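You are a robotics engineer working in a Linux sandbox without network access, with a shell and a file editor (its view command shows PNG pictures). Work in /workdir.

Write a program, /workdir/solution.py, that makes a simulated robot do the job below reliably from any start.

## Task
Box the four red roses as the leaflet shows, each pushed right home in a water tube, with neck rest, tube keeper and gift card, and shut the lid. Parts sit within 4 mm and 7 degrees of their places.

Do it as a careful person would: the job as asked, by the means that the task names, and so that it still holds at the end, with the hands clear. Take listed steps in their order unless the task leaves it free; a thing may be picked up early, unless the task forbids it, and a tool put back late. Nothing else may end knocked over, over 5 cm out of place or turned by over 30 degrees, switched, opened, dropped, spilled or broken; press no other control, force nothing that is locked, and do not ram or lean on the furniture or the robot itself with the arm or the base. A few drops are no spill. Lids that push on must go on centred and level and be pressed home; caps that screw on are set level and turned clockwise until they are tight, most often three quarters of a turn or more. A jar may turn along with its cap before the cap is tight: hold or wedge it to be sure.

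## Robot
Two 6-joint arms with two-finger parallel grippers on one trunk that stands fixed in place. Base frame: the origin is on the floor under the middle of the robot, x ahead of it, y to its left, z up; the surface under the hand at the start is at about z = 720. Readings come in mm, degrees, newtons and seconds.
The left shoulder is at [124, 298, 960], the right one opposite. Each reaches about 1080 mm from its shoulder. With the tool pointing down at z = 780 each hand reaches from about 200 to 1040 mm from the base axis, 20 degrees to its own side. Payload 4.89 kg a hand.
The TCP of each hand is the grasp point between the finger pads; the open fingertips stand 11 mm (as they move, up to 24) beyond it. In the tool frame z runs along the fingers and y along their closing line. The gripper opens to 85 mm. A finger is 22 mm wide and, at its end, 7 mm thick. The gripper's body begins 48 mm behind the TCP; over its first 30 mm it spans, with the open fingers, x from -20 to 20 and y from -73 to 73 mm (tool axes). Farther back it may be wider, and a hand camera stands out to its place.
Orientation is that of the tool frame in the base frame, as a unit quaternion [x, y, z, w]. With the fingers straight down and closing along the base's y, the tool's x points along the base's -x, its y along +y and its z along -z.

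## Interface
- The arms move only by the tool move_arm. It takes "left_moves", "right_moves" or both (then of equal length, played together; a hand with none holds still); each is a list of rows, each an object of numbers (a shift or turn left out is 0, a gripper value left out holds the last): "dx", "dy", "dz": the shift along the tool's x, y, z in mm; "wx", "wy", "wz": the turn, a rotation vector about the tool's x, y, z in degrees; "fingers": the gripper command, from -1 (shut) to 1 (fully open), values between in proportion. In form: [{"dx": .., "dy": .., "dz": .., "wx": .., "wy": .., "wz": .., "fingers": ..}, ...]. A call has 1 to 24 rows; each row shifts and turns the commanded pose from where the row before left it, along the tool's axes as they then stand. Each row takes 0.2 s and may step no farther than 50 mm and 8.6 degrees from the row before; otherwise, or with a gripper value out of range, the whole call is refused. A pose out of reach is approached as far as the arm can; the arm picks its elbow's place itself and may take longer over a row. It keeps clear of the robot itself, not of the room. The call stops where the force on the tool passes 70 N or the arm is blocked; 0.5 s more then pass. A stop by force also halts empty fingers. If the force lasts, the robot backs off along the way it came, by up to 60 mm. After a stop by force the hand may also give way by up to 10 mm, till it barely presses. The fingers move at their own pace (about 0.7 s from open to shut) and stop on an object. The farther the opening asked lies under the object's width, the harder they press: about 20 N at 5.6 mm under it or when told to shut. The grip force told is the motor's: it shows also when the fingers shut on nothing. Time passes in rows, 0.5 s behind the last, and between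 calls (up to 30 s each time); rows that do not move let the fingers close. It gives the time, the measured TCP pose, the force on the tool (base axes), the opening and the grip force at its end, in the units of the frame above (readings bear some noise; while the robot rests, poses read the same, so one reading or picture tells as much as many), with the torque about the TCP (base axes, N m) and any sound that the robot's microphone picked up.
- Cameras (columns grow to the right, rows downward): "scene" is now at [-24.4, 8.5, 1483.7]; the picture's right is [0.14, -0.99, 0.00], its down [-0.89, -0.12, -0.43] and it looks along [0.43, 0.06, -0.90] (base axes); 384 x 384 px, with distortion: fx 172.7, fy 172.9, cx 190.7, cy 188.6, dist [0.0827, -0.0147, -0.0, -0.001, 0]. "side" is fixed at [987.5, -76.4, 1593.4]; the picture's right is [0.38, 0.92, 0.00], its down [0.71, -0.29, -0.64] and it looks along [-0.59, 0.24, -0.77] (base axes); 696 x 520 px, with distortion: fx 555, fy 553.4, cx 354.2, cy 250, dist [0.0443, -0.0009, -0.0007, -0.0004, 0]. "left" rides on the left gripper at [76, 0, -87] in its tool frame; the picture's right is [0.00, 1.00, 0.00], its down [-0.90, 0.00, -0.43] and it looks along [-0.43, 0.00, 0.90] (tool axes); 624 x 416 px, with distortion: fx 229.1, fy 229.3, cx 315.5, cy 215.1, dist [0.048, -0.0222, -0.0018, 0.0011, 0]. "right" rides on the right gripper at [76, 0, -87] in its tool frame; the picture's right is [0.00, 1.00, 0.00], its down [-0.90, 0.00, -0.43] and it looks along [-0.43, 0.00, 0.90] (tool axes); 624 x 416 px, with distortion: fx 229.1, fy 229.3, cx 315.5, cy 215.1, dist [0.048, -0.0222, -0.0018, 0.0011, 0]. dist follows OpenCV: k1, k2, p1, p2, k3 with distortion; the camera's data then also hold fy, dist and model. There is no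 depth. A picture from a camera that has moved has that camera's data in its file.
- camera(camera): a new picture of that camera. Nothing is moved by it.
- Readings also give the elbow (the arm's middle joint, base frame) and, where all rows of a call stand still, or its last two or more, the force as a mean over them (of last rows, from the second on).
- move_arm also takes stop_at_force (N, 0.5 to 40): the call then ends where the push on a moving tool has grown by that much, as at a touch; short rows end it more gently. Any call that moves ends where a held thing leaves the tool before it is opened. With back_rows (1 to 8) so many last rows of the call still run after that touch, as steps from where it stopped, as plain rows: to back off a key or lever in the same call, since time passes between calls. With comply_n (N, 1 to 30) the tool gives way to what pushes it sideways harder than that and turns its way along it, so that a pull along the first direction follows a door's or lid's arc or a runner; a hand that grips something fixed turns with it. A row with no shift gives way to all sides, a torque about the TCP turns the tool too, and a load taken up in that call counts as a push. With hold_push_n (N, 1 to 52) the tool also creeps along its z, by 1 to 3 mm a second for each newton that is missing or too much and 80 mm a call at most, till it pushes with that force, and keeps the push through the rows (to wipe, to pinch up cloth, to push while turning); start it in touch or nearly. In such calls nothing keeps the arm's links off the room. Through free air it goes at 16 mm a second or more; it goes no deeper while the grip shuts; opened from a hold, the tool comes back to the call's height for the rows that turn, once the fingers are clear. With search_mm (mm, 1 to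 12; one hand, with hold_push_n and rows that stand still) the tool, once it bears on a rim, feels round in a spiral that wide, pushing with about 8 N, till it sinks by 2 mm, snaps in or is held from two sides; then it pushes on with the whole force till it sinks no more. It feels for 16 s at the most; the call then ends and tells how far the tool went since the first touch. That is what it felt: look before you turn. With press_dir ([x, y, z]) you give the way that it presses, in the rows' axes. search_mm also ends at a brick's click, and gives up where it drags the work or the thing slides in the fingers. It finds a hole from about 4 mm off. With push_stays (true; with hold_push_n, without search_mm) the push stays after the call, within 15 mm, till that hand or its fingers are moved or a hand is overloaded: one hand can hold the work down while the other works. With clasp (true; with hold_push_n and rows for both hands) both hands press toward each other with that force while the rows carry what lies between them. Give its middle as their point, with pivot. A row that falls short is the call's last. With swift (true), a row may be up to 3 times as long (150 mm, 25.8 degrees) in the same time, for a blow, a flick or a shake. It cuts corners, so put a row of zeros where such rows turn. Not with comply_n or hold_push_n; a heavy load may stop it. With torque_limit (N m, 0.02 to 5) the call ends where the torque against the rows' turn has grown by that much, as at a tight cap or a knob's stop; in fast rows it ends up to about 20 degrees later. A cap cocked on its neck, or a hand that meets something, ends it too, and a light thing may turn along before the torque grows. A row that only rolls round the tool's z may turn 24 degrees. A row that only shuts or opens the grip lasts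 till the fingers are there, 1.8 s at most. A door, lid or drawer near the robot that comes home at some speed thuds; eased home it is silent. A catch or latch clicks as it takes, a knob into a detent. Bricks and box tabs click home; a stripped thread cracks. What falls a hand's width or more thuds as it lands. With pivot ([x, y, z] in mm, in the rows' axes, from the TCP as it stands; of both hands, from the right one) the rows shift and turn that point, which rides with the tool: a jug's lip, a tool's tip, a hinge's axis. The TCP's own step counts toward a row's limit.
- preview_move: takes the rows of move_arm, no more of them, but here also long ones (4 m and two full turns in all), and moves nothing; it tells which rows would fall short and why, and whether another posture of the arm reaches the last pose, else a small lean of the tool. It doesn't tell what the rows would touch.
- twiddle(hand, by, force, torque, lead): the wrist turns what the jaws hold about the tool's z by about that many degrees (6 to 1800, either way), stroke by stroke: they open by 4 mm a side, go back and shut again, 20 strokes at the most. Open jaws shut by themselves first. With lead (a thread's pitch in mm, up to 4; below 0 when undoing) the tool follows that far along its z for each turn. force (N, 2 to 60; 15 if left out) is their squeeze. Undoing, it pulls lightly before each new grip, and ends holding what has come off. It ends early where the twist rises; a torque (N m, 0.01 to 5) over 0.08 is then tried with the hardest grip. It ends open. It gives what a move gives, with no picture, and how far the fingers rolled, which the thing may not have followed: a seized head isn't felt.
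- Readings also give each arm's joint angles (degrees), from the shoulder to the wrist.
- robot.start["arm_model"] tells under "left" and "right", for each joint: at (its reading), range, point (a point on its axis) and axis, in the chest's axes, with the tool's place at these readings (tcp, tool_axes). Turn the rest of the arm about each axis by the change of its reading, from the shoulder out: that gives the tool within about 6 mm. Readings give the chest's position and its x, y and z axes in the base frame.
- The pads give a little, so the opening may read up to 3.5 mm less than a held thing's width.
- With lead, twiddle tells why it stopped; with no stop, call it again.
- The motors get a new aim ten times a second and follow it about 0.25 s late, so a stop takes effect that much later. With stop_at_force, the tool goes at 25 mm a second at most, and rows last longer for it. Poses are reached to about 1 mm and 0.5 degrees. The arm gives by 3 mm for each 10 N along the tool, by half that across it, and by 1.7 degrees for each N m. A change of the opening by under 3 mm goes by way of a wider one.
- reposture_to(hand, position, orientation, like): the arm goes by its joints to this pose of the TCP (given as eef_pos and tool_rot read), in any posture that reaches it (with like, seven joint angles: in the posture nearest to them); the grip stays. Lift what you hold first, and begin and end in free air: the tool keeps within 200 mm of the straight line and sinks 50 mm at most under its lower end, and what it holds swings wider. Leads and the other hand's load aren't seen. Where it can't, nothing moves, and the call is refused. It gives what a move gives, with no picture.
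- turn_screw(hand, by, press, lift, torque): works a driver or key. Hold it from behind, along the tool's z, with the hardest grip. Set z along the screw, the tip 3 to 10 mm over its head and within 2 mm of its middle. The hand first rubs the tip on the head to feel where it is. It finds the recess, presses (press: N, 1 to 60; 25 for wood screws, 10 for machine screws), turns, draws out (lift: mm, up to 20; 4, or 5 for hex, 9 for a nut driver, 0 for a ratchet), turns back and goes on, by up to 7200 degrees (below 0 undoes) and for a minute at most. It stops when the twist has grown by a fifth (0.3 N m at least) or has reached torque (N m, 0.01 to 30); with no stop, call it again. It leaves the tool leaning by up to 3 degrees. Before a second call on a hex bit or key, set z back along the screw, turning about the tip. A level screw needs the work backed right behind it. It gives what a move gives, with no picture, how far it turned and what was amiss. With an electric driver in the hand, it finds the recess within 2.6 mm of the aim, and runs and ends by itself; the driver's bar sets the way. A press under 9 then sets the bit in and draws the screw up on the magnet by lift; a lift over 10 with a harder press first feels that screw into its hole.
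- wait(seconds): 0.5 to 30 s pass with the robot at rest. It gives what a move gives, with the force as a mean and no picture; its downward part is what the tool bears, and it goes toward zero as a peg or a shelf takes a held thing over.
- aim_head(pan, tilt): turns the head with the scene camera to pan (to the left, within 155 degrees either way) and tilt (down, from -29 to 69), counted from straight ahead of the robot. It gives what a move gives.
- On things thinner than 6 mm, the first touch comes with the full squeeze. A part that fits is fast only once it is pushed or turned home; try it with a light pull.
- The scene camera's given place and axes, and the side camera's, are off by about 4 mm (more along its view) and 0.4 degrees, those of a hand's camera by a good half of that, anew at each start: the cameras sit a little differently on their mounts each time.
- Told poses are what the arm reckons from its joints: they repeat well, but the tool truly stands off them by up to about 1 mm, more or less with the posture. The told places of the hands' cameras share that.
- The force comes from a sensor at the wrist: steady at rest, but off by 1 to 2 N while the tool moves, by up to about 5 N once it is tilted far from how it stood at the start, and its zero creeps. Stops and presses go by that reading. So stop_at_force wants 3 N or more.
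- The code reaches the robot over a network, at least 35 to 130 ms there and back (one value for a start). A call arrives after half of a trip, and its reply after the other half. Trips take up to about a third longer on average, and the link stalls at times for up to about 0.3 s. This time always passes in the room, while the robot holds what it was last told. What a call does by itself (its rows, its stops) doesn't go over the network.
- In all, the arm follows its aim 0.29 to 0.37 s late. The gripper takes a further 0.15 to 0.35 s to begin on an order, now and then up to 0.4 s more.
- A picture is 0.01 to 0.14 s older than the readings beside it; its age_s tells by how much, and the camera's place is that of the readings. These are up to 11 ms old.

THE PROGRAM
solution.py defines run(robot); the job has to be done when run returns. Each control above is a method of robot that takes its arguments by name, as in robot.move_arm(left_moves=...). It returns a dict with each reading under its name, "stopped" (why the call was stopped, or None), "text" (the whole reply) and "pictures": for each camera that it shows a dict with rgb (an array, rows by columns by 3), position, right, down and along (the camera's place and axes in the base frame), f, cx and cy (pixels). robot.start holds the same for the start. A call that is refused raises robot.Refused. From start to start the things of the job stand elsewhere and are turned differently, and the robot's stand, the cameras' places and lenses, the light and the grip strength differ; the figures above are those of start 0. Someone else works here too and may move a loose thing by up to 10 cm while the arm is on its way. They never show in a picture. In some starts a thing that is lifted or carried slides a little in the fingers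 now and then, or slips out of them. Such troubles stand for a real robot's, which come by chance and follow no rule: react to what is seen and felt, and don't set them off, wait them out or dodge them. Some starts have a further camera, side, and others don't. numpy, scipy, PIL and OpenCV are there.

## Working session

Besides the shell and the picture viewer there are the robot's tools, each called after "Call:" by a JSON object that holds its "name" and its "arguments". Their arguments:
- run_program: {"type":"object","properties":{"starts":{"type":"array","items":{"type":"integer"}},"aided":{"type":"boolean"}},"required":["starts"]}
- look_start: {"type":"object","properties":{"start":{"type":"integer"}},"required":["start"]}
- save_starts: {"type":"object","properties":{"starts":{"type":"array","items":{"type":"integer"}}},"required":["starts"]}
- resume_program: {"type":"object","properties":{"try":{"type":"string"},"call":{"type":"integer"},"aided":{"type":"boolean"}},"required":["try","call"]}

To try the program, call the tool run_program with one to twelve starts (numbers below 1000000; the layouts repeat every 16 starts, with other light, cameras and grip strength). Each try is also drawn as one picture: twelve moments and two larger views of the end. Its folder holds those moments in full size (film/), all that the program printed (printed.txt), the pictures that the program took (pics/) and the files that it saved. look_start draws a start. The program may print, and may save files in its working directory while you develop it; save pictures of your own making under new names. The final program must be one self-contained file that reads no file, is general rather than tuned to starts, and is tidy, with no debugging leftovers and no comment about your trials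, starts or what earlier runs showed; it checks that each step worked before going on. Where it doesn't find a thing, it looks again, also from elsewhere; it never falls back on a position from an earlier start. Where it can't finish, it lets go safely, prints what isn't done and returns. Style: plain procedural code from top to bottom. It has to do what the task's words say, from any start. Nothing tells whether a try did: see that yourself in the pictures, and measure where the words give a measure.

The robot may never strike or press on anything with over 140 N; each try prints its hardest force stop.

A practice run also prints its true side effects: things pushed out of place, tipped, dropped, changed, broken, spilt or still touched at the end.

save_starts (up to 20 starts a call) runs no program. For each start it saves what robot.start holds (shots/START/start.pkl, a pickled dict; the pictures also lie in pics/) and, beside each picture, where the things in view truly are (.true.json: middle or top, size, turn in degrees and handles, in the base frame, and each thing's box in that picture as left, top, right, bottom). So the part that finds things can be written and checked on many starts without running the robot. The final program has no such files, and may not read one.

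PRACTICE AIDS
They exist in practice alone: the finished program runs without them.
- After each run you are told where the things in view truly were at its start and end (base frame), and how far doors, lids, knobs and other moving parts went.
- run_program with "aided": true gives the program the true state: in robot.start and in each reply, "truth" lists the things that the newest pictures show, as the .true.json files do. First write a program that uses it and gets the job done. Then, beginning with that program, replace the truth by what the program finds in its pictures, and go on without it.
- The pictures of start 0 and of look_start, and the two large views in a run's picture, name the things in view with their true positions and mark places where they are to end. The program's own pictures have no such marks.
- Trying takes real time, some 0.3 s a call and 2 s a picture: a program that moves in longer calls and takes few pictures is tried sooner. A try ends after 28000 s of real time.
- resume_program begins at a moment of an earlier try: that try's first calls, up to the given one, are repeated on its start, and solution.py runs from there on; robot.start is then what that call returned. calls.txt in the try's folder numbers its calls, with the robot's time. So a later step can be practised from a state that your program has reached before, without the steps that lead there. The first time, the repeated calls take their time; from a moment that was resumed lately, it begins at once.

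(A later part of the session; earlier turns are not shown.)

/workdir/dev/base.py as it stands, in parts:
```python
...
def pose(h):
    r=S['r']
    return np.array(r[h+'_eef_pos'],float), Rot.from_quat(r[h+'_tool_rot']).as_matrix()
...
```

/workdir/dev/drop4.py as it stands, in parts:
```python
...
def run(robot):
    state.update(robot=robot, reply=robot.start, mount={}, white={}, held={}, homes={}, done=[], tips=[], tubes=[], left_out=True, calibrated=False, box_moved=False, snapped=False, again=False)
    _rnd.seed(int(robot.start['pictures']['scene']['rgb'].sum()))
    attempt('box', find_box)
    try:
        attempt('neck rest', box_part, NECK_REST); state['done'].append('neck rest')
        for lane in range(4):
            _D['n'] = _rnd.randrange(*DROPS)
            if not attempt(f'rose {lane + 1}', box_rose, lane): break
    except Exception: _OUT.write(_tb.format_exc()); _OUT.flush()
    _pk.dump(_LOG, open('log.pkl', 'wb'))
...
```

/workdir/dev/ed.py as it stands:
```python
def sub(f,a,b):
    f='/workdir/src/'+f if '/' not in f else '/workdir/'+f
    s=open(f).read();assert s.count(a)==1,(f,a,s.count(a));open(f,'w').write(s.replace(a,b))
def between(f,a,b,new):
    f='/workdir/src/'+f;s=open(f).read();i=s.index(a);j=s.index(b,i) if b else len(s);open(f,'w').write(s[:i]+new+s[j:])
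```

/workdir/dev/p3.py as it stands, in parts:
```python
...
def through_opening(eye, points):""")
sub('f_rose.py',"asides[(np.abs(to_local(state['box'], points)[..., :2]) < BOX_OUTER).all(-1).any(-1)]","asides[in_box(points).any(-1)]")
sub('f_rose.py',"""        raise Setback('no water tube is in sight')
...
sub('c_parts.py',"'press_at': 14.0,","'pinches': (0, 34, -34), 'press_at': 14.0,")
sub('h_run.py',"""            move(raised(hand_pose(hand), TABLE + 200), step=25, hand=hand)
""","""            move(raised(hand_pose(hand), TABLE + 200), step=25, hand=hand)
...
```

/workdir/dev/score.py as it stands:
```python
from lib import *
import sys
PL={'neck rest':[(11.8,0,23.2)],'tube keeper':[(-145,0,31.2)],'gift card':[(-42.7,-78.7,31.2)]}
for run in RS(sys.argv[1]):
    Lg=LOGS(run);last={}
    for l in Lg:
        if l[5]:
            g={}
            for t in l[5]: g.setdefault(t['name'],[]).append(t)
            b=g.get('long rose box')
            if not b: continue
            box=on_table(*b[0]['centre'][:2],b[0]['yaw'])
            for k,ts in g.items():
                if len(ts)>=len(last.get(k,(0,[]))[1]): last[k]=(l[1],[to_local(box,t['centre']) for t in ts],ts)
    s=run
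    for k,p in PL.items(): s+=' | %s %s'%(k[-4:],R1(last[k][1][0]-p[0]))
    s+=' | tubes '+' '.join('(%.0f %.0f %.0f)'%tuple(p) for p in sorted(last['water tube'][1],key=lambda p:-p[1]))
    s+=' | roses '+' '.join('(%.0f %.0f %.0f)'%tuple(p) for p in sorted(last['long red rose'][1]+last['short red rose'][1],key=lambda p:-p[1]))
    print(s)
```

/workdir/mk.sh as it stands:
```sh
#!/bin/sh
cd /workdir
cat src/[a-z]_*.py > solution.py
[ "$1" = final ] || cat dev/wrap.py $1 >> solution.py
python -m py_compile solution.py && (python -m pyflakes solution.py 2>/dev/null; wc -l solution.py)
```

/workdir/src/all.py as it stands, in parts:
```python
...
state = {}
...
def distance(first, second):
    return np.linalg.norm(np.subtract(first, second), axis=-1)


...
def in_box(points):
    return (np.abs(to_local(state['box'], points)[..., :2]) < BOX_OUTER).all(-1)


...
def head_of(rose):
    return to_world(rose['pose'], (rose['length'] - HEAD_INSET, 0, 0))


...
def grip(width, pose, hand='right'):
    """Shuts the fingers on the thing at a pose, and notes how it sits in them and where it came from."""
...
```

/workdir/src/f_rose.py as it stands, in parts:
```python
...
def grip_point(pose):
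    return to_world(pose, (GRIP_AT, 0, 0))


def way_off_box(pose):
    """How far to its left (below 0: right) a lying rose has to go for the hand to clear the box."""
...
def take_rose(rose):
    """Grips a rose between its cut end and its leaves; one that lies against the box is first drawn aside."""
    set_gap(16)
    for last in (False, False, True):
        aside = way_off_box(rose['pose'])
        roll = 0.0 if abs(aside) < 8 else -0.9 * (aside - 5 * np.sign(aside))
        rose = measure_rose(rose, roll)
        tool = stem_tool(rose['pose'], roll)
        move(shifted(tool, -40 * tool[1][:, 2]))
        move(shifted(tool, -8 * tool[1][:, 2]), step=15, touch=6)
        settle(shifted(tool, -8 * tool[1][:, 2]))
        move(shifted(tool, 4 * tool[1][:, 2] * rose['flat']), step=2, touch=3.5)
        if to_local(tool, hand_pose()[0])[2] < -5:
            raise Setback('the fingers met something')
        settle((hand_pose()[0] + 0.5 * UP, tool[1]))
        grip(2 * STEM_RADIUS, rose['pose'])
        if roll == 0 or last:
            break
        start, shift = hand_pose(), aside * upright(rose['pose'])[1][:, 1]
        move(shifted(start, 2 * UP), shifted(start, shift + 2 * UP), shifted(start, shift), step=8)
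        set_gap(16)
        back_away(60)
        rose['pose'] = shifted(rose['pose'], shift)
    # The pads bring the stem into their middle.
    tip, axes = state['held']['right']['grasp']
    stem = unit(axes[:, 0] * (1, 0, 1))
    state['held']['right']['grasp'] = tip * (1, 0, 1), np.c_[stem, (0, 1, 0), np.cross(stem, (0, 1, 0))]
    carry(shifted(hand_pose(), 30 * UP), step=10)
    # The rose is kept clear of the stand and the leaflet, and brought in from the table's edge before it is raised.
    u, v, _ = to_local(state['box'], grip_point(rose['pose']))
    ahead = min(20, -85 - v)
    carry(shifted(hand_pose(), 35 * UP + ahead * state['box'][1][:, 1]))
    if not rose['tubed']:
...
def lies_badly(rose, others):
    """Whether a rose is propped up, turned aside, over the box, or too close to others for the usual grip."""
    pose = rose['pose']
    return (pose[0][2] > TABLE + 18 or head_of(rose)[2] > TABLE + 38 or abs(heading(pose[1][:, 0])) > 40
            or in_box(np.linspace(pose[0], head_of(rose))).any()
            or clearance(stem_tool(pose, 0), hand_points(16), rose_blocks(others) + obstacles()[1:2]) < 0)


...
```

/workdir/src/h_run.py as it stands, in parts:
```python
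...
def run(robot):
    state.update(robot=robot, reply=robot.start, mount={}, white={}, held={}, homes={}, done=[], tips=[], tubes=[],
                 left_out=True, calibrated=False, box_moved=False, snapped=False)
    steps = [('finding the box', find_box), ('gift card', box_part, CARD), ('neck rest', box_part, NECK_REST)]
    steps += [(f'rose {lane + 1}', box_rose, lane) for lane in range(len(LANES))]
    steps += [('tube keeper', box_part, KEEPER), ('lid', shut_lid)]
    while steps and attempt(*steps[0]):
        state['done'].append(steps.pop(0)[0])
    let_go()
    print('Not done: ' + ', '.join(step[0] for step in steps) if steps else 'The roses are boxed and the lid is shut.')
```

```bash
cd /workdir/dev; python - <<'E'
from ed import *
sub('f_rose.py',"""    for last in (False, False, True):
        aside = way_off_box(rose['pose'])
""","""    for last in (False, False, True):
        state['missed'] = [grip_point(rose['pose'])]
        aside = way_off_box(rose['pose'])
""")
sub('f_rose.py',"""    # The pads bring the stem into their middle.
""","""    state['missed'] = []
    # The pads bring the stem into their middle.
""")
sub('f_rose.py',"""    \"\"\"Whether a rose is propped up, turned aside, over the box, or too close to others for the usual grip.\"\"\"
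""","""    \"\"\"Whether a rose is propped up, turned aside or over the box, or the usual grip has no room or has missed it.\"\"\"
""")
sub('f_rose.py',"""            or in_box(np.linspace(pose[0], head_of(rose))).any()
""","""            or in_box(np.linspace(pose[0], head_of(rose))).any()
            or any(distance(grip_point(pose), point) < 15 for point in state['missed'])
""")
sub('h_run.py',"""done=[], tips=[], tubes=[],
                 left_out""","""done=[], tips=[], tubes=[],
                 missed=[], left_out""")
E
sed -i 's/tubes=\[\], left_out/tubes=[], missed=[], left_out/' drop*.py; cd ..; ./mk.sh
```

```text
1863 solution.py
```

Call:
{"name": "run_program", "arguments": {"starts": [1068,3070,8075,20080,21081,22082,23083,24084,25085,26086,27087,28088], "aided": true}}

```text
start 1068: the program ran to its end; ended at 624 s after 443 calls; force stops 0; side effects: none; picture: runs/037_start1068/film.png
truly, at the start (base frame, mm): long rose box middle [405.0, 67.0, 752.0], turned -94.0 degrees; neck rest middle [208.0, 168.0, 745.0], turned -94.0 degrees; tube keeper middle [243.0, 165.0, 753.0], turned -94.0 degrees; gift card middle [243.0, -12.0, 753.0], turned -122.0 degrees; water tube middle [299.0, 307.0, 766.0], turned -89.0 degrees; water tube middle [345.0, 308.0, 766.0], turned -89.0 degrees; water tube middle [391.0, 309.0, 766.0], turned -89.0 degrees; water tube middle [437.0, 309.0, 766.0], turned -89.0 degrees; long red rose middle [382.0, -164.0, 733.0], turned 0.0 degrees; short red rose middle [347.0, -207.0, 734.0], turned 0.0 degrees; long red rose middle [382.0, -250.0, 733.0], turned 0.0 degrees; short red rose middle [347.0, -293.0, 734.0], turned 0.0 degrees; rose box lid middle [522.0, 59.0, 863.0], turned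 to 112.0 degrees (shut 0.0, open 112.0); rose box leaflet middle [705.0, 74.0, 853.0], turned -95.0 degrees; tube rack middle [368.0, 308.0, 738.0], turned -89.0 degrees; satin reel middle [880.0, 305.0, 733.0], turned 180.0 degrees
truly, at the end (base frame, mm): long rose box middle [405.0, 68.0, 752.0], turned -94.0 degrees; neck rest middle [403.0, 56.0, 743.0], turned 176.0 degrees; tube keeper middle [415.0, 213.0, 751.0], turned 176.0 degrees; gift card middle [329.0, 117.0, 751.0], turned -94.0 degrees; water tube middle [464.0, 202.0, 750.0], turned 176.0 degrees; water tube middle [432.0, 204.0, 752.0], turned 176.0 degrees; water tube middle [397.0, 206.0, 750.0], turned 176.0 degrees; water tube middle [362.0, 208.0, 752.0], turned 177.0 degrees; long red rose middle [353.0, 68.0, 750.0], turned 172.0 degrees; short red rose middle [390.0, 100.0, 750.0], turned -2.0 degrees; long red rose middle [422.0, 63.0, 750.0], turned 9.0 degrees; short red rose middle [457.0, 96.0, 750.0], turned -4.0 degrees; rose box lid middle [404.0, 68.0, 786.0], turned to -0.0 degrees (shut 0.0, open 112.0); card holder middle [245.0, -13.0, 728.0], turned -121.0 degrees; slotted block middle [229.0, 166.0, 729.0], turned -93.0 degrees; tube rack middle [369.0, 308.0, 738.0], turned -89.0 degrees
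truly, parts that move: rose box lid turns from 0 (shut) to 112 (open) degrees: 112 at the start, -0 to 112 on the way, -0 at the end
624 The roses are boxed and the lid is shut.

start 3070: the program ran to its end; ended at 575 s after 410 calls; force stops 0; side effects: none; picture: runs/037_start3070/film.png
truly, at the start (base frame, mm): long rose box middle [477.0, -23.0, 752.0], turned -91.0 degrees; neck rest middle [266.0, 17.0, 745.0], turned -94.0 degrees; tube keeper middle [302.0, 15.0, 753.0], turned -94.0 degrees; gift card middle [335.0, -131.0, 753.0], turned -83.0 degrees; water tube middle [330.0, 232.0, 758.0], turned 166.0 degrees; water tube middle [441.0, 220.0, 766.0], turned -92.0 degrees; water tube middle [487.0, 218.0, 766.0], turned -92.0 degrees; water tube middle [533.0, 217.0, 766.0], turned -92.0 degrees; long red rose middle [432.0, -264.0, 733.0], turned 0.0 degrees; short red rose middle [397.0, -307.0, 734.0], turned 0.0 degrees; long red rose middle [432.0, -350.0, 733.0], turned 0.0 degrees; short red rose middle [397.0, -393.0, 734.0], turned 0.0 degrees; rose box lid middle [595.0, -25.0, 863.0], turned to 112.0 degrees (shut 0.0, open 112.0); tube rack middle [464.0, 219.0, 738.0], turned -92.0 degrees; rose box leaflet middle [748.0, -93.0, 853.0], turned -95.0 degrees; satin reel middle [930.0, 205.0, 733.0], turned -180.0 degrees
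truly, at the end (base frame, mm): long rose box middle [477.0, -23.0, 752.0], turned -91.0 degrees; neck rest middle [477.0, -35.0, 743.0], turned 179.0 degrees; tube keeper middle [481.0, 122.0, 751.0], turned 179.0 degrees; gift card middle [400.0, 21.0, 751.0], turned -91.0 degrees; water tube middle [530.0, 114.0, 750.0], turned -1.0 degrees; water tube middle [497.0, 115.0, 752.0], turned 180.0 degrees; water tube middle [463.0, 114.0, 750.0], turned 179.0 degrees; water tube middle [429.0, 115.0, 752.0], turned 180.0 degrees; long red rose middle [427.0, -25.0, 750.0], turned 176.0 degrees; short red rose middle [462.0, 8.0, 750.0], turned 176.0 degrees; long red rose middle [495.0, -25.0, 750.0], turned 21.0 degrees; short red rose middle [529.0, 8.0, 750.0], turned -1.0 degrees; rose box lid middle [476.0, -23.0, 786.0], turned to -0.0 degrees (shut 0.0, open 112.0); slotted block middle [284.0, 16.0, 729.0], turned -94.0 degrees; card holder middle [338.0, -130.0, 728.0], turned -83.0 degrees; tube rack middle [466.0, 220.0, 738.0], turned -91.0 degrees
truly, parts that move: rose box lid turns from 0 (shut) to 112 (open) degrees: 112 at the start, -0 to 112 on the way, -0 at the end
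575 The roses are boxed and the lid is shut.

start 8075: the program ran to its end; ended at 614 s after 406 calls; force stops 0; side effects: none; picture: runs/037_start8075/film.png
truly, at the start (base frame, mm): long rose box middle [510.0, 18.0, 752.0], turned -90.0 degrees; neck rest middle [337.0, 132.0, 745.0], turned -96.0 degrees; tube keeper middle [373.0, 128.0, 753.0], turned -96.0 degrees; gift card middle [339.0, -116.0, 753.0], turned -117.0 degrees; water tube middle [426.0, 265.0, 766.0], turned -94.0 degrees; water tube middle [472.0, 262.0, 766.0], turned -94.0 degrees; water tube middle [518.0, 259.0, 766.0], turned -94.0 degrees; water tube middle [563.0, 255.0, 766.0], turned -94.0 degrees; long red rose middle [482.0, -214.0, 733.0], turned 0.0 degrees; short red rose middle [447.0, -257.0, 734.0], turned 0.0 degrees; long red rose middle [482.0, -300.0, 733.0], turned 0.0 degrees; short red rose middle [446.0, -343.0, 734.0], turned 0.0 degrees; rose box lid middle [627.0, 18.0, 863.0], turned to 112.0 degrees (shut 0.0, open 112.0); tube rack middle [495.0, 260.0, 738.0], turned -94.0 degrees; rose box leaflet middle [754.0, 73.0, 853.0], turned -86.0 degrees; card holder middle [342.0, -118.0, 728.0], turned -117.0 degrees
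truly, at the end (base frame, mm): long rose box middle [510.0, 17.0, 752.0], turned -90.0 degrees; neck rest middle [511.0, 6.0, 743.0], turned -180.0 degrees; tube keeper middle [510.0, 162.0, 751.0], turned -180.0 degrees; gift card middle [433.0, 59.0, 751.0], turned -90.0 degrees; water tube middle [562.0, 154.0, 750.0], turned -180.0 degrees; water tube middle [528.0, 155.0, 752.0], turned -179.0 degrees; water tube middle [493.0, 154.0, 750.0], turned -180.0 degrees; water tube middle [459.0, 154.0, 752.0], turned -179.0 degrees; long red rose middle [460.0, 14.0, 750.0], turned 177.0 degrees; short red rose middle [494.0, 48.0, 750.0], turned 174.0 degrees; long red rose middle [528.0, 15.0, 750.0], turned 22.0 degrees; short red rose middle [563.0, 48.0, 750.0], turned 0.0 degrees; rose box lid middle [509.0, 17.0, 786.0], turned to -0.0 degrees (shut 0.0, open 112.0); slotted block middle [355.0, 130.0, 729.0], turned -96.0 degrees; card holder middle [342.0, -118.0, 728.0], turned -117.0 degrees; tube rack middle [495.0, 260.0, 738.0], turned -94.0 degrees
truly, parts that move: rose box lid turns from 0 (shut) to 112 (open) degrees: 112 at the start, -0 to 112 on the way, -0 at the end
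614 The roses are boxed and the lid is shut.

start 20080: the program ran to its end; ended at 689 s after 458 calls; force stops 0; side effects: none; picture: runs/037_start20080/film.png
truly, at the start (base frame, mm): long rose box middle [368.0, 111.0, 752.0], turned -91.0 degrees; neck rest middle [187.0, 182.0, 745.0], turned -99.0 degrees; tube keeper middle [222.0, 177.0, 753.0], turned -99.0 degrees; gift card middle [182.0, 23.0, 753.0], turned -81.0 degrees; water tube middle [264.0, 358.0, 766.0], turned -83.0 degrees; water tube middle [310.0, 363.0, 766.0], turned -83.0 degrees; water tube middle [356.0, 368.0, 766.0], turned -83.0 degrees; water tube middle [401.0, 373.0, 766.0], turned -83.0 degrees; long red rose middle [332.0, -114.0, 733.0], turned 0.0 degrees; short red rose middle [297.0, -157.0, 734.0], turned 0.0 degrees; long red rose middle [332.0, -200.0, 733.0], turned 0.0 degrees; short red rose middle [297.0, -243.0, 734.0], turned 0.0 degrees; satin reel middle [830.0, 355.0, 733.0], turned -180.0 degrees; tube rack middle [333.0, 366.0, 738.0], turned -83.0 degrees; rose box lid middle [486.0, 109.0, 863.0], turned to 112.0 degrees (shut 0.0, open 112.0); satin reel middle [818.0, 265.0, 733.0], turned -180.0 degrees
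truly, at the end (base frame, mm): long rose box middle [367.0, 112.0, 752.0], turned -91.0 degrees; neck rest middle [368.0, 100.0, 743.0], turned 179.0 degrees; tube keeper middle [370.0, 257.0, 751.0], turned 179.0 degrees; gift card middle [291.0, 156.0, 751.0], turned -91.0 degrees; water tube middle [422.0, 248.0, 750.0], turned 179.0 degrees; water tube middle [387.0, 248.0, 752.0], turned 180.0 degrees; water tube middle [353.0, 249.0, 750.0], turned 180.0 degrees; water tube middle [320.0, 250.0, 752.0], turned 180.0 degrees; long red rose middle [318.0, 109.0, 750.0], turned 175.0 degrees; short red rose middle [352.0, 143.0, 750.0], turned 1.0 degrees; long red rose middle [385.0, 108.0, 750.0], turned 19.0 degrees; short red rose middle [420.0, 142.0, 750.0], turned 0.0 degrees; rose box lid middle [366.0, 112.0, 786.0], turned to -0.0 degrees (shut 0.0, open 112.0); slotted block middle [227.0, 178.0, 729.0], turned -98.0 degrees; card holder middle [206.0, 24.0, 728.0], turned -80.0 degrees; tube rack middle [335.0, 367.0, 738.0], turned -84.0 degrees
truly, parts that move: rose box lid turns from 0 (shut) to 112 (open) degrees: 112 at the start, -0 to 112 on the way, -0 at the end
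689 The roses are boxed and the lid is shut.

start 21081: the program ran to its end; ended at 577 s after 392 calls; force stops 0; side effects: none; picture: runs/037_start21081/film.png
truly, at the start (base frame, mm): long rose box middle [446.0, 21.0, 752.0], turned -94.0 degrees; neck rest middle [252.0, 192.0, 745.0], turned -91.0 degrees; tube keeper middle [288.0, 192.0, 753.0], turned -91.0 degrees; gift card middle [246.0, -77.0, 753.0], turned -108.0 degrees; water tube middle [351.0, 257.0, 766.0], turned -85.0 degrees; water tube middle [397.0, 261.0, 766.0], turned -85.0 degrees; water tube middle [443.0, 265.0, 766.0], turned -85.0 degrees; water tube middle [528.0, 250.0, 758.0], turned -158.0 degrees; long red rose middle [382.0, -214.0, 733.0], turned 0.0 degrees; short red rose middle [347.0, -257.0, 734.0], turned 0.0 degrees; long red rose middle [382.0, -300.0, 733.0], turned 0.0 degrees; short red rose middle [346.0, -343.0, 734.0], turned 0.0 degrees; rose box lid middle [563.0, 12.0, 863.0], turned to 112.0 degrees (shut 0.0, open 112.0); rose box leaflet middle [697.0, -58.0, 853.0], turned -87.0 degrees; tube rack middle [420.0, 263.0, 738.0], turned -85.0 degrees; satin reel middle [868.0, 165.0, 733.0], turned 180.0 degrees
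truly, at the end (base frame, mm): long rose box middle [446.0, 21.0, 752.0], turned -95.0 degrees; neck rest middle [444.0, 9.0, 743.0], turned 175.0 degrees; tube keeper middle [458.0, 165.0, 751.0], turned 175.0 degrees; gift card middle [372.0, 70.0, 751.0], turned -94.0 degrees; water tube middle [508.0, 153.0, 750.0], turned 175.0 degrees; water tube middle [475.0, 157.0, 752.0], turned 176.0 degrees; water tube middle [439.0, 160.0, 750.0], turned 175.0 degrees; water tube middle [406.0, 162.0, 752.0], turned -7.0 degrees; long red rose middle [395.0, 22.0, 750.0], turned 170.0 degrees; short red rose middle [431.0, 55.0, 750.0], turned -5.0 degrees; long red rose middle [463.0, 17.0, 750.0], turned 15.0 degrees; short red rose middle [500.0, 48.0, 750.0], turned -4.0 degrees; rose box lid middle [445.0, 21.0, 786.0], turned to -0.0 degrees (shut 0.0, open 112.0); card holder middle [248.0, -78.0, 728.0], turned -108.0 degrees; slotted block middle [270.0, 192.0, 729.0], turned -91.0 degrees; tube rack middle [421.0, 263.0, 738.0], turned -85.0 degrees
truly, parts that move: rose box lid turns from 0 (shut) to 112 (open) degrees: 112 at the start, -0 to 112 on the way, -0 at the end
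577 The roses are boxed and the lid is shut.

start 22082: the program ran to its end; ended at 570 s after 406 calls; force stops 0; side effects: none; picture: runs/037_start22082/film.png
truly, at the start (base frame, mm): long rose box middle [528.0, 11.0, 752.0], turned -88.0 degrees; neck rest middle [324.0, 166.0, 745.0], turned -101.0 degrees; tube keeper middle [359.0, 159.0, 753.0], turned -101.0 degrees; gift card middle [318.0, -49.0, 753.0], turned -96.0 degrees; water tube middle [443.0, 270.0, 766.0], turned -98.0 degrees; water tube middle [488.0, 264.0, 766.0], turned -98.0 degrees; water tube middle [534.0, 257.0, 766.0], turned -98.0 degrees; water tube middle [580.0, 251.0, 766.0], turned -98.0 degrees; long red rose middle [482.0, -214.0, 733.0], turned 0.0 degrees; short red rose middle [447.0, -257.0, 734.0], turned 0.0 degrees; long red rose middle [482.0, -300.0, 733.0], turned 0.0 degrees; short red rose middle [446.0, -343.0, 734.0], turned 0.0 degrees; rose box leaflet middle [793.0, -121.0, 853.0], turned -92.0 degrees; rose box lid middle [646.0, 15.0, 863.0], turned to 112.0 degrees (shut 0.0, open 112.0); tube rack middle [511.0, 260.0, 738.0], turned -98.0 degrees; slotted block middle [341.0, 163.0, 729.0], turned -101.0 degrees
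truly, at the end (base frame, mm): long rose box middle [526.0, 11.0, 752.0], turned -88.0 degrees; neck rest middle [526.0, -1.0, 743.0], turned -178.0 degrees; tube keeper middle [521.0, 157.0, 751.0], turned -178.0 degrees; gift card middle [445.0, 51.0, 751.0], turned -89.0 degrees; water tube middle [572.0, 150.0, 750.0], turned -178.0 degrees; water tube middle [538.0, 150.0, 752.0], turned -178.0 degrees; water tube middle [504.0, 148.0, 750.0], turned -178.0 degrees; water tube middle [470.0, 149.0, 752.0], turned -178.0 degrees; long red rose middle [474.0, 9.0, 750.0], turned 178.0 degrees; short red rose middle [507.0, 42.0, 750.0], turned 3.0 degrees; long red rose middle [542.0, 9.0, 750.0], turned 32.0 degrees; short red rose middle [575.0, 45.0, 750.0], turned 2.0 degrees; rose box lid middle [525.0, 11.0, 786.0], turned to -0.0 degrees (shut 0.0, open 112.0); card holder middle [321.0, -50.0, 728.0], turned -97.0 degrees; slotted block middle [342.0, 163.0, 729.0], turned -101.0 degrees; tube rack middle [509.0, 260.0, 738.0], turned -98.0 degrees
truly, parts that move: rose box lid turns from 0 (shut) to 112 (open) degrees: 112 at the start, -0 to 112 on the way, -0 at the end
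570 The roses are boxed and the lid is shut.

start 23083: the program ran to its end; ended at 618 s after 423 calls; force stops 0; side effects: none; picture: runs/037_start23083/film.png
truly, at the start (base frame, mm): long rose box middle [510.0, 18.0, 752.0], turned -90.0 degrees; neck rest middle [337.0, 132.0, 745.0], turned -96.0 degrees; tube keeper middle [373.0, 128.0, 753.0], turned -96.0 degrees; gift card middle [339.0, -116.0, 753.0], turned -117.0 degrees; water tube middle [426.0, 265.0, 766.0], turned -94.0 degrees; water tube middle [472.0, 262.0, 766.0], turned -94.0 degrees; water tube middle [518.0, 259.0, 766.0], turned -94.0 degrees; water tube middle [563.0, 255.0, 766.0], turned -94.0 degrees; long red rose middle [482.0, -214.0, 733.0], turned 0.0 degrees; short red rose middle [447.0, -257.0, 734.0], turned 0.0 degrees; long red rose middle [482.0, -300.0, 733.0], turned 0.0 degrees; short red rose middle [446.0, -343.0, 734.0], turned 0.0 degrees; rose box lid middle [627.0, 18.0, 863.0], turned to 112.0 degrees (shut 0.0, open 112.0); rose box leaflet middle [754.0, 73.0, 853.0], turned -86.0 degrees; tube rack middle [495.0, 260.0, 738.0], turned -94.0 degrees; card holder middle [342.0, -118.0, 728.0], turned -117.0 degrees
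truly, at the end (base frame, mm): long rose box middle [509.0, 18.0, 752.0], turned -90.0 degrees; neck rest middle [508.0, 6.0, 743.0], turned 180.0 degrees; tube keeper middle [509.0, 163.0, 751.0], turned 180.0 degrees; gift card middle [430.0, 62.0, 751.0], turned -90.0 degrees; water tube middle [560.0, 155.0, 750.0], turned 180.0 degrees; water tube middle [527.0, 157.0, 752.0], turned -180.0 degrees; water tube middle [493.0, 156.0, 750.0], turned 180.0 degrees; water tube middle [459.0, 157.0, 752.0], turned -180.0 degrees; long red rose middle [458.0, 16.0, 750.0], turned 176.0 degrees; short red rose middle [492.0, 51.0, 750.0], turned 176.0 degrees; long red rose middle [526.0, 16.0, 750.0], turned 173.0 degrees; short red rose middle [559.0, 49.0, 750.0], turned 0.0 degrees; rose box lid middle [508.0, 18.0, 786.0], turned to -0.0 degrees (shut 0.0, open 112.0); slotted block middle [355.0, 130.0, 729.0], turned -96.0 degrees; card holder middle [342.0, -118.0, 728.0], turned -117.0 degrees; tube rack middle [494.0, 260.0, 738.0], turned -94.0 degrees
truly, parts that move: rose box lid turns from 0 (shut) to 112 (open) degrees: 112 at the start, -0 to 112 on the way, -0 at the end
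618 The roses are boxed and the lid is shut.

start 24084: the program ran to its end; ended at 615 s after 421 calls; force stops 0; side effects: none; picture: runs/037_start24084/film.png
truly, at the start (base frame, mm): long rose box middle [516.0, -84.0, 752.0], turned -93.0 degrees; neck rest middle [337.0, 2.0, 745.0], turned -94.0 degrees; tube keeper middle [373.0, 0.0, 753.0], turned -94.0 degrees; gift card middle [326.0, -205.0, 753.0], turned -85.0 degrees; water tube middle [288.0, 156.0, 766.0], turned -85.0 degrees; water tube middle [333.0, 160.0, 766.0], turned -85.0 degrees; water tube middle [379.0, 165.0, 766.0], turned -85.0 degrees; water tube middle [425.0, 169.0, 766.0], turned -85.0 degrees; long red rose middle [432.0, -314.0, 733.0], turned 0.0 degrees; short red rose middle [396.0, -357.0, 734.0], turned 0.0 degrees; long red rose middle [432.0, -400.0, 733.0], turned 0.0 degrees; short red rose middle [396.0, -443.0, 734.0], turned 0.0 degrees; rose box lid middle [634.0, -90.0, 863.0], turned to 112.0 degrees (shut 0.0, open 112.0); rose box leaflet middle [732.0, -185.0, 853.0], turned -90.0 degrees; tube rack middle [356.0, 163.0, 738.0], turned -85.0 degrees; slotted block middle [355.0, 1.0, 729.0], turned -94.0 degrees
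truly, at the end (base frame, mm): long rose box middle [516.0, -85.0, 752.0], turned -93.0 degrees; neck rest middle [515.0, -97.0, 743.0], turned 177.0 degrees; tube keeper middle [524.0, 60.0, 751.0], turned 177.0 degrees; gift card middle [440.0, -38.0, 751.0], turned -94.0 degrees; water tube middle [575.0, 50.0, 750.0], turned 177.0 degrees; water tube middle [541.0, 53.0, 752.0], turned 177.0 degrees; water tube middle [506.0, 55.0, 750.0], turned 177.0 degrees; water tube middle [473.0, 56.0, 752.0], turned 177.0 degrees; long red rose middle [465.0, -84.0, 750.0], turned 173.0 degrees; short red rose middle [501.0, -51.0, 750.0], turned -3.0 degrees; long red rose middle [533.0, -87.0, 750.0], turned 20.0 degrees; short red rose middle [569.0, -55.0, 750.0], turned -3.0 degrees; rose box lid middle [515.0, -85.0, 786.0], turned to -0.0 degrees (shut 0.0, open 112.0); slotted block middle [355.0, 1.0, 729.0], turned -94.0 degrees; card holder middle [329.0, -205.0, 728.0], turned -86.0 degrees; tube rack middle [359.0, 165.0, 738.0], turned -84.0 degrees
truly, parts that move: rose box lid turns from 0 (shut) to 112 (open) degrees: 112 at the start, -0 to 112 on the way, -0 at the end
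615 The roses are boxed and the lid is shut.

start 25085: the program ran to its end; ended at 566 s after 392 calls; force stops 0; side effects: none; picture: runs/037_start25085/film.png
truly, at the start (base frame, mm): long rose box middle [421.0, -31.0, 752.0], turned -87.0 degrees; neck rest middle [251.0, 66.0, 745.0], turned -93.0 degrees; tube keeper middle [287.0, 64.0, 753.0], turned -93.0 degrees; gift card middle [246.0, -168.0, 753.0], turned -112.0 degrees; water tube middle [372.0, 229.0, 766.0], turned -95.0 degrees; water tube middle [418.0, 225.0, 766.0], turned -95.0 degrees; water tube middle [464.0, 221.0, 766.0], turned -95.0 degrees; water tube middle [510.0, 217.0, 766.0], turned -95.0 degrees; long red rose middle [332.0, -264.0, 733.0], turned 0.0 degrees; short red rose middle [297.0, -307.0, 734.0], turned 0.0 degrees; long red rose middle [332.0, -350.0, 733.0], turned 0.0 degrees; short red rose middle [297.0, -393.0, 734.0], turned 0.0 degrees; rose box lid middle [538.0, -24.0, 863.0], turned to 112.0 degrees (shut 0.0, open 112.0); rose box leaflet middle [652.0, -132.0, 853.0], turned -86.0 degrees; tube rack middle [441.0, 223.0, 738.0], turned -95.0 degrees; satin reel middle [818.0, 115.0, 733.0], turned -180.0 degrees
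truly, at the end (base frame, mm): long rose box middle [421.0, -31.0, 752.0], turned -87.0 degrees; neck rest middle [421.0, -43.0, 743.0], turned -177.0 degrees; tube keeper middle [413.0, 114.0, 751.0], turned -177.0 degrees; gift card middle [340.0, 6.0, 751.0], turned -87.0 degrees; water tube middle [465.0, 109.0, 750.0], turned -177.0 degrees; water tube middle [430.0, 108.0, 752.0], turned -177.0 degrees; water tube middle [397.0, 106.0, 750.0], turned -177.0 degrees; water tube middle [363.0, 106.0, 752.0], turned -176.0 degrees; long red rose middle [370.0, -35.0, 750.0], turned 180.0 degrees; short red rose middle [402.0, 0.0, 750.0], turned 138.0 degrees; long red rose middle [437.0, -32.0, 750.0], turned 64.0 degrees; short red rose middle [470.0, 3.0, 750.0], turned 3.0 degrees; rose box lid middle [420.0, -31.0, 786.0], turned to -0.0 degrees (shut 0.0, open 112.0); slotted block middle [269.0, 65.0, 729.0], turned -93.0 degrees; card holder middle [249.0, -169.0, 728.0], turned -112.0 degrees; tube rack middle [441.0, 223.0, 738.0], turned -95.0 degrees
truly, parts that move: rose box lid turns from 0 (shut) to 112 (open) degrees: 112 at the start, -0 to 112 on the way, -0 at the end
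566 The roses are boxed and the lid is shut.

start 26086: the program ran to its end; ended at 840 s after 579 calls; force stops 0; side effects: none; picture: runs/037_start26086/film.png
truly, at the start (base frame, mm): long rose box middle [413.0, 109.0, 752.0], turned -91.0 degrees; neck rest middle [183.0, 238.0, 745.0], turned -91.0 degrees; tube keeper middle [219.0, 237.0, 753.0], turned -91.0 degrees; gift card middle [266.0, 88.0, 753.0], turned -98.0 degrees; water tube middle [291.0, 348.0, 766.0], turned -87.0 degrees; water tube middle [337.0, 350.0, 766.0], turned -87.0 degrees; water tube middle [383.0, 353.0, 766.0], turned -87.0 degrees; water tube middle [429.0, 356.0, 766.0], turned -87.0 degrees; long red rose middle [332.0, -114.0, 733.0], turned 0.0 degrees; short red rose middle [297.0, -157.0, 734.0], turned 0.0 degrees; long red rose middle [332.0, -200.0, 733.0], turned 0.0 degrees; short red rose middle [297.0, -243.0, 734.0], turned 0.0 degrees; rose box leaflet middle [659.0, -21.0, 853.0], turned -87.0 degrees; tube rack middle [360.0, 352.0, 738.0], turned -87.0 degrees; rose box lid middle [530.0, 107.0, 863.0], turned to 112.0 degrees (shut 0.0, open 112.0); satin reel middle [830.0, 355.0, 733.0], turned -180.0 degrees
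truly, at the end (base frame, mm): long rose box middle [411.0, 109.0, 752.0], turned -91.0 degrees; neck rest middle [412.0, 98.0, 743.0], turned 179.0 degrees; tube keeper middle [414.0, 254.0, 751.0], turned 179.0 degrees; gift card middle [333.0, 153.0, 751.0], turned -91.0 degrees; water tube middle [464.0, 246.0, 750.0], turned 180.0 degrees; water tube middle [432.0, 247.0, 752.0], turned 180.0 degrees; water tube middle [396.0, 248.0, 750.0], turned 179.0 degrees; water tube middle [364.0, 249.0, 752.0], turned 180.0 degrees; long red rose middle [362.0, 108.0, 750.0], turned 176.0 degrees; short red rose middle [395.0, 143.0, 750.0], turned -1.0 degrees; long red rose middle [430.0, 107.0, 750.0], turned 44.0 degrees; short red rose middle [464.0, 141.0, 750.0], turned 0.0 degrees; rose box lid middle [410.0, 109.0, 786.0], turned to -0.0 degrees (shut 0.0, open 112.0); card holder middle [268.0, 88.0, 728.0], turned -96.0 degrees; slotted block middle [230.0, 237.0, 729.0], turned -91.0 degrees; tube rack middle [360.0, 351.0, 738.0], turned -87.0 degrees
truly, parts that move: rose box lid turns from 0 (shut) to 112 (open) degrees: 112 at the start, -0 to 112 on the way, -0 at the end
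211 rose 1: it has slid in the fingers.
583 rose 4: it has slid in the fingers.
840 The roses are boxed and the lid is shut.

start 27087: the program ran to its end; ended at 590 s after 400 calls; force stops 0; side effects: none; picture: runs/037_start27087/film.png
truly, at the start (base frame, mm): long rose box middle [514.0, 27.0, 752.0], turned -91.0 degrees; neck rest middle [337.0, 168.0, 745.0], turned -68.0 degrees; tube keeper middle [371.0, 181.0, 753.0], turned -68.0 degrees; gift card middle [312.0, -94.0, 753.0], turned -97.0 degrees; water tube middle [467.0, 280.0, 766.0], turned -91.0 degrees; water tube middle [513.0, 279.0, 766.0], turned -91.0 degrees; water tube middle [559.0, 278.0, 766.0], turned -91.0 degrees; water tube middle [605.0, 278.0, 766.0], turned -91.0 degrees; long red rose middle [482.0, -214.0, 733.0], turned 0.0 degrees; short red rose middle [447.0, -257.0, 734.0], turned 0.0 degrees; long red rose middle [482.0, -300.0, 733.0], turned 0.0 degrees; short red rose middle [446.0, -343.0, 734.0], turned 0.0 degrees; rose box lid middle [632.0, 25.0, 863.0], turned to 112.0 degrees (shut 0.0, open 112.0); rose box leaflet middle [783.0, -60.0, 853.0], turned -90.0 degrees; tube rack middle [536.0, 279.0, 738.0], turned -91.0 degrees; slotted block middle [354.0, 175.0, 729.0], turned -68.0 degrees
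truly, at the end (base frame, mm): long rose box middle [516.0, 27.0, 752.0], turned -92.0 degrees; neck rest middle [515.0, 15.0, 743.0], turned 178.0 degrees; tube keeper middle [521.0, 171.0, 751.0], turned 178.0 degrees; gift card middle [439.0, 72.0, 751.0], turned -92.0 degrees; water tube middle [571.0, 163.0, 750.0], turned 178.0 degrees; water tube middle [536.0, 166.0, 752.0], turned 179.0 degrees; water tube middle [503.0, 167.0, 750.0], turned 178.0 degrees; water tube middle [469.0, 167.0, 752.0], turned 178.0 degrees; long red rose middle [464.0, 26.0, 750.0], turned 175.0 degrees; short red rose middle [499.0, 61.0, 750.0], turned 176.0 degrees; long red rose middle [531.0, 25.0, 750.0], turned 27.0 degrees; short red rose middle [567.0, 58.0, 750.0], turned -2.0 degrees; rose box lid middle [515.0, 27.0, 786.0], turned to -0.0 degrees (shut 0.0, open 112.0); slotted block middle [354.0, 175.0, 729.0], turned -68.0 degrees; card holder middle [315.0, -94.0, 728.0], turned -97.0 degrees; tube rack middle [536.0, 281.0, 738.0], turned -92.0 degrees
truly, parts that move: rose box lid turns from 0 (shut) to 112 (open) degrees: 112 at the start, -0 to 112 on the way, -0 at the end
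590 The roses are boxed and the lid is shut.

start 28088: the program ran to its end; ended at 570 s after 401 calls; force stops 0; side effects: none; picture: runs/037_start28088/film.png
truly, at the start (base frame, mm): long rose box middle [486.0, 22.0, 752.0], turned -91.0 degrees; neck rest middle [308.0, 150.0, 745.0], turned -76.0 degrees; tube keeper middle [343.0, 159.0, 753.0], turned -76.0 degrees; gift card middle [287.0, -98.0, 753.0], turned -96.0 degrees; water tube middle [394.0, 264.0, 758.0], turned -133.0 degrees; water tube middle [479.0, 269.0, 766.0], turned -84.0 degrees; water tube middle [525.0, 274.0, 766.0], turned -84.0 degrees; water tube middle [570.0, 279.0, 766.0], turned -84.0 degrees; long red rose middle [432.0, -214.0, 733.0], turned 0.0 degrees; short red rose middle [397.0, -257.0, 734.0], turned 0.0 degrees; long red rose middle [432.0, -300.0, 733.0], turned 0.0 degrees; short red rose middle [397.0, -343.0, 734.0], turned 0.0 degrees; tube rack middle [502.0, 271.0, 738.0], turned -84.0 degrees; rose box lid middle [603.0, 20.0, 863.0], turned to 112.0 degrees (shut 0.0, open 112.0); rose box leaflet middle [735.0, 26.0, 853.0], turned -88.0 degrees; slotted block middle [326.0, 154.0, 729.0], turned -76.0 degrees
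truly, at the end (base frame, mm): long rose box middle [485.0, 22.0, 752.0], turned -91.0 degrees; neck rest middle [485.0, 10.0, 743.0], turned 179.0 degrees; tube keeper middle [488.0, 167.0, 751.0], turned 179.0 degrees; gift card middle [407.0, 66.0, 751.0], turned -91.0 degrees; water tube middle [538.0, 160.0, 750.0], turned 179.0 degrees; water tube middle [505.0, 160.0, 752.0], turned 179.0 degrees; water tube middle [470.0, 162.0, 750.0], turned 179.0 degrees; water tube middle [437.0, 162.0, 752.0], turned 179.0 degrees; long red rose middle [433.0, 22.0, 750.0], turned 175.0 degrees; short red rose middle [468.0, 56.0, 750.0], turned -1.0 degrees; long red rose middle [502.0, 20.0, 750.0], turned 17.0 degrees; short red rose middle [536.0, 55.0, 750.0], turned -1.0 degrees; rose box lid middle [484.0, 22.0, 786.0], turned to -0.0 degrees (shut 0.0, open 112.0); slotted block middle [326.0, 154.0, 729.0], turned -76.0 degrees; card holder middle [289.0, -98.0, 728.0], turned -96.0 degrees; tube rack middle [500.0, 270.0, 738.0], turned -84.0 degrees
truly, parts that move: rose box lid turns from 0 (shut) to 112 (open) degrees: 112 at the start, -0 to 112 on the way, -0 at the end
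570 The roses are boxed and the lid is shut.
```

```bash
cd /workdir/dev && python score.py '037_*' | cut -c1-220; cat res1.py; echo ----; cut -c1-200 x.py | head -20; sed -n 355,364p ../runs/036_start8075/calls.txt | cut -c1-160; awk 'length>120{print FILENAME": "FNR": "length}' ../src/[a-z]_*.py
```

```text
037_start1068 | rest 0.3 -1.2 -0.2 | eper -0.3 -0.1 -0.2 | card -0.9 -0.5 -0.2 | tubes (-138 50 30) (-138 17 32) (-137 -18 30) (-137 -53 32) | roses (-32 50 30) (4 17 30) (-31 -17 30) (4 -52 30)
037_start3070 | rest 0.2 0.2 -0.2 | eper -0.0 1.5 -0.2 | card 0.1 0.9 -0.2 | tubes (-138 51 30) (-138 18 32) (-137 -16 30) (-137 -50 32) | roses (-32 51 30) (2 18 30) (-31 -16 30) (3 -50 30)
037_start8075 | rest -0.8 1.0 -0.2 | eper 0.0 0.0 -0.2 | card 0.7 1.7 -0.2 | tubes (-137 52 30) (-138 18 32) (-137 -17 30) (-137 -51 32) | roses (-31 53 30) (2 18 30) (-31 -16 30) (3 -50 30)
037_start20080 | rest 0.2 1.2 -0.2 | eper -0.0 0.5 -0.2 | card 0.0 1.9 -0.2 | tubes (-137 53 30) (-136 18 32) (-137 -16 30) (-137 -49 32) | roses (-31 52 30) (4 18 30) (-31 -16 30) (4 -49 30)
037_start21081 | rest 0.3 -0.9 -0.2 | eper 0.5 -0.6 -0.2 | card 0.3 0.7 -0.2 | tubes (-137 50 30) (-138 17 32) (-138 -19 30) (-137 -52 32) | roses (-32 51 30) (3 17 30) (-33 -18 30) (3 -51 30)
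037_start22082 | rest 0.2 -0.4 -0.2 | eper -1.1 0.1 -0.2 | card -0.1 -0.9 -0.2 | tubes (-137 51 30) (-138 17 32) (-138 -17 30) (-140 -51 32) | roses (-32 50 30) (3 16 30) (-32 -18 30) (0 -52 30)
037_start23083 | rest 0.2 -1.0 -0.2 | eper 0.0 0.0 -0.2 | card -1.3 -0.3 -0.2 | tubes (-137 51 30) (-139 18 32) (-138 -16 30) (-139 -50 32) | roses (-31 50 30) (2 17 30) (-33 -17 30) (2 -51 30)
037_start24084 | rest 0.2 -0.4 -0.2 | eper -0.2 0.4 -0.2 | card -0.3 0.3 -0.2 | tubes (-138 52 30) (-139 18 32) (-139 -17 30) (-139 -50 32) | roses (-33 51 30) (1 17 30) (-33 -17 30) (2 -51 30)
037_start25085 | rest 0.2 -0.6 -0.2 | eper -0.2 -0.4 -0.2 | card 1.5 -0.3 -0.2 | tubes (-138 51 30) (-138 16 32) (-138 -17 30) (-140 -51 32) | roses (-31 51 30) (2 16 30) (-32 -17 30) (1 -51 30)
037_start26086 | rest -0.8 1.2 -0.2 | eper -0.0 0.5 -0.2 | card 0.1 -0.1 -0.2 | tubes (-138 51 30) (-138 19 32) (-139 -17 30) (-139 -49 32) | roses (-33 52 30) (2 19 30) (-34 -17 30) (2 -49 30)
037_start27087 | rest 0.2 -0.6 -0.2 | eper 0.9 -0.0 -0.2 | card 0.4 0.2 -0.2 | tubes (-138 50 30) (-140 15 32) (-139 -18 30) (-138 -52 32) | roses (-33 50 30) (1 15 30) (-33 -18 30) (3 -52 30)
037_start28088 | rest 0.2 0.2 -0.2 | eper -0.0 0.5 -0.2 | card 0.1 -0.1 -0.2 | tubes (-139 51 30) (-138 18 32) (-140 -17 30) (-139 -50 32) | roses (-34 50 30) (2 17 30) (-34 -18 30) (1 -52 30)

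# ---- resume with the state of a logged view
def run(robot):
    d = _pk.load(open(RESUME, 'rb')); state.update(d['state']); state.update(robot=robot, reply=robot.start, held={})
    try:
        SETUP()
        for step in STEPS:
            if not attempt(*step): break
            state['done'].append(step[0])
    except Exception: _OUT.write(_tb.format_exc()); _OUT.flush()
    _pk.dump(_LOG, open('log.pkl', 'wb'))
----

# ---- resume with the state of a logged view
def run(robot):
    d = _pk.loads(b"\x80\x04\x95\x11\n\x00\x00\x00\x00\x00\x00}\x94\x8c\x05state\x94}\x94(\x8c\x05mount\x94}\x94\x8c\x05right\x94\x8c\x16numpy._core.multiarray\x94\x8c\x0c_reconstruct\x94\x93\x94\x8c\
    try:
        SETUP()
        for step in STEPS:
            if not attempt(*step): break
            state['done'].append(step[0])
    except Exception: _OUT.write(_tb.format_exc()); _OUT.flush()
    _pk.dump(_LOG, open('log.pkl', 'wb'))

def SETUP():
    state['homes']['rose'] = lying_rose(np.array([166., -392.]), 0, SHORT); let_go()
STEPS = [(f'rose {lane + 1}', box_rose, lane) for lane in range(3)]
def _first(lane):
    if not state['again']: raise Setback('slipped')
    box_rose(lane)
STEPS = [('rose 1', _first, 0), ('rose 2', box_rose, 1)]
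355 532.9 s move_arm
356 534.0 s wait
357 534.1 s camera
358 535.3 s move_arm
359 536.4 s wait
360 536.5 s camera
361 538.0 s move_arm
362 540.1 s move_arm
363 542.0 s move_arm
364 543.6 s move_arm
../src/a_base.py: 185: 123
../src/c_parts.py: 51: 122
../src/c_parts.py: 59: 121
../src/c_parts.py: 112: 121
../src/c_parts.py: 176: 121
../src/c_parts.py: 177: 121
../src/c_parts.py: 322: 128
../src/d_arm.py: 68: 121
../src/e_flat.py: 82: 127
../src/e_g.py: 226: 128
../src/e_g.py: 251: 121
../src/f_rose.py: 30: 125
../src/f_rose.py: 254: 125
../src/f_rose.py: 266: 124
```

```bash
cd /workdir/dev && for x in "a_base 185" "c_parts 51" "c_parts 59" "c_parts 112" "c_parts 176" "c_parts 177" "c_parts 322" "d_arm 68" "e_flat 82" "e_g 226" "e_g 251" "f_rose 30" "f_rose 254" "f_rose 266"; do set -- $x; echo "$1:$2"; sed -n "$2p" ../src/$1.py; done; awk '$2>=566 && $2<=582' ../runs/036_start8075/calls.txt; python -m pyflakes --version
```

```text
a_base:185
    return cv2.dilate(np.minimum((cv2.GaussianBlur(pinkness, (0, 0), 0.8) - around - 0.02) / 0.13, sheet), np.ones((3, 5)))
c_parts:51
             'place': (np.array([11.8, 0.0, 23.2]), rz(-90)), 'depth': 16.0, 'gap': 18.0, 'nearest': 212.0, 'shown': 16.0,
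c_parts:59
          'place': (np.array([-145.0, 0.0, 31.2]), rz(-90)), 'depth': 16.0, 'gap': 18.0, 'nearest': 212.0, 'shown': 16.0,
c_parts:112
        if middle[0] > 140 and abs(u) < 520 and v < farthest and least < area < 30000 and (inside or not in_box(middle)):
c_parts:176
                    + [([(side * 35.5, 1, z) for z in range(-20, 21, 4)], (0, 0, 1), (-side, 0, 0)) for side in (1, -1)])
c_parts:177
    guesses = [(np.r_[near[:2], TABLE + BOX_FLOOR + 1] + rz(yaw) @ (0, aside, 0), rz(yaw) @ rx(90)) for aside in (-6, 6)]
c_parts:322
                            for point, heights in ((head, np.arange(19.0, 125, 3)), (head - 200 * way, np.arange(2.0, 125, 3))))
d_arm:68
    return 'every row is in reach' in state['robot'].preview_move(**{hand + '_moves': rows_along(poses, hand, 1e4, 360)})
e_flat:82
    for u, v in ((0.7, 0), (2.2, -0.5), (-0.8, -0.5), (0.7, -1.5), (3.7, -0.5), (-2.3, -0.5), (0.7, 1.2), (5.2, 0), (-3.8, 0)):
e_g:226
            if min(room) > min(room[0], 0) - 1.5 and room[-1] > -1.5 and any(edge_grips(part, shifted(flat, by * way), blocks)):
e_g:251
    play(rows_along([shifted(hand_pose(), shift)], 'right', 4, 8), 'right', hold_push_n=4, press_dir=list(-UP @ tool[1]))
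f_rose:30
        roses = max(roses, find_roses(view), key=lambda found: (any(rose['length'] == length for rose in found), len(found)))
f_rose:254
    for roll, at, lean, yaw in product((0, 15, -15, 30, -30, 42, -42), (180, GRIP_AT, 165, 195, 55), (0, 30, -30), (0, 180)):
f_rose:266
    places = [lying_rose(state['homes']['roses'] + (15, aside, 0), 0, rose['length']) for aside in (65, 43, 86, 22, 0, 108)]
382 566.0 s move_arm
383 567.1 s wait
384 567.2 s camera
385 570.7 s move_arm
386 572.2 s move_arm
387 572.3 s preview_move
388 573.3 s move_arm
389 573.5 s preview_move
390 574.5 s move_arm
391 575.5 s move_arm
392 576.7 s move_arm
393 580.5 s move_arm
394 581.5 s wait
395 581.6 s camera
python3.13: No module named pyflakes
```

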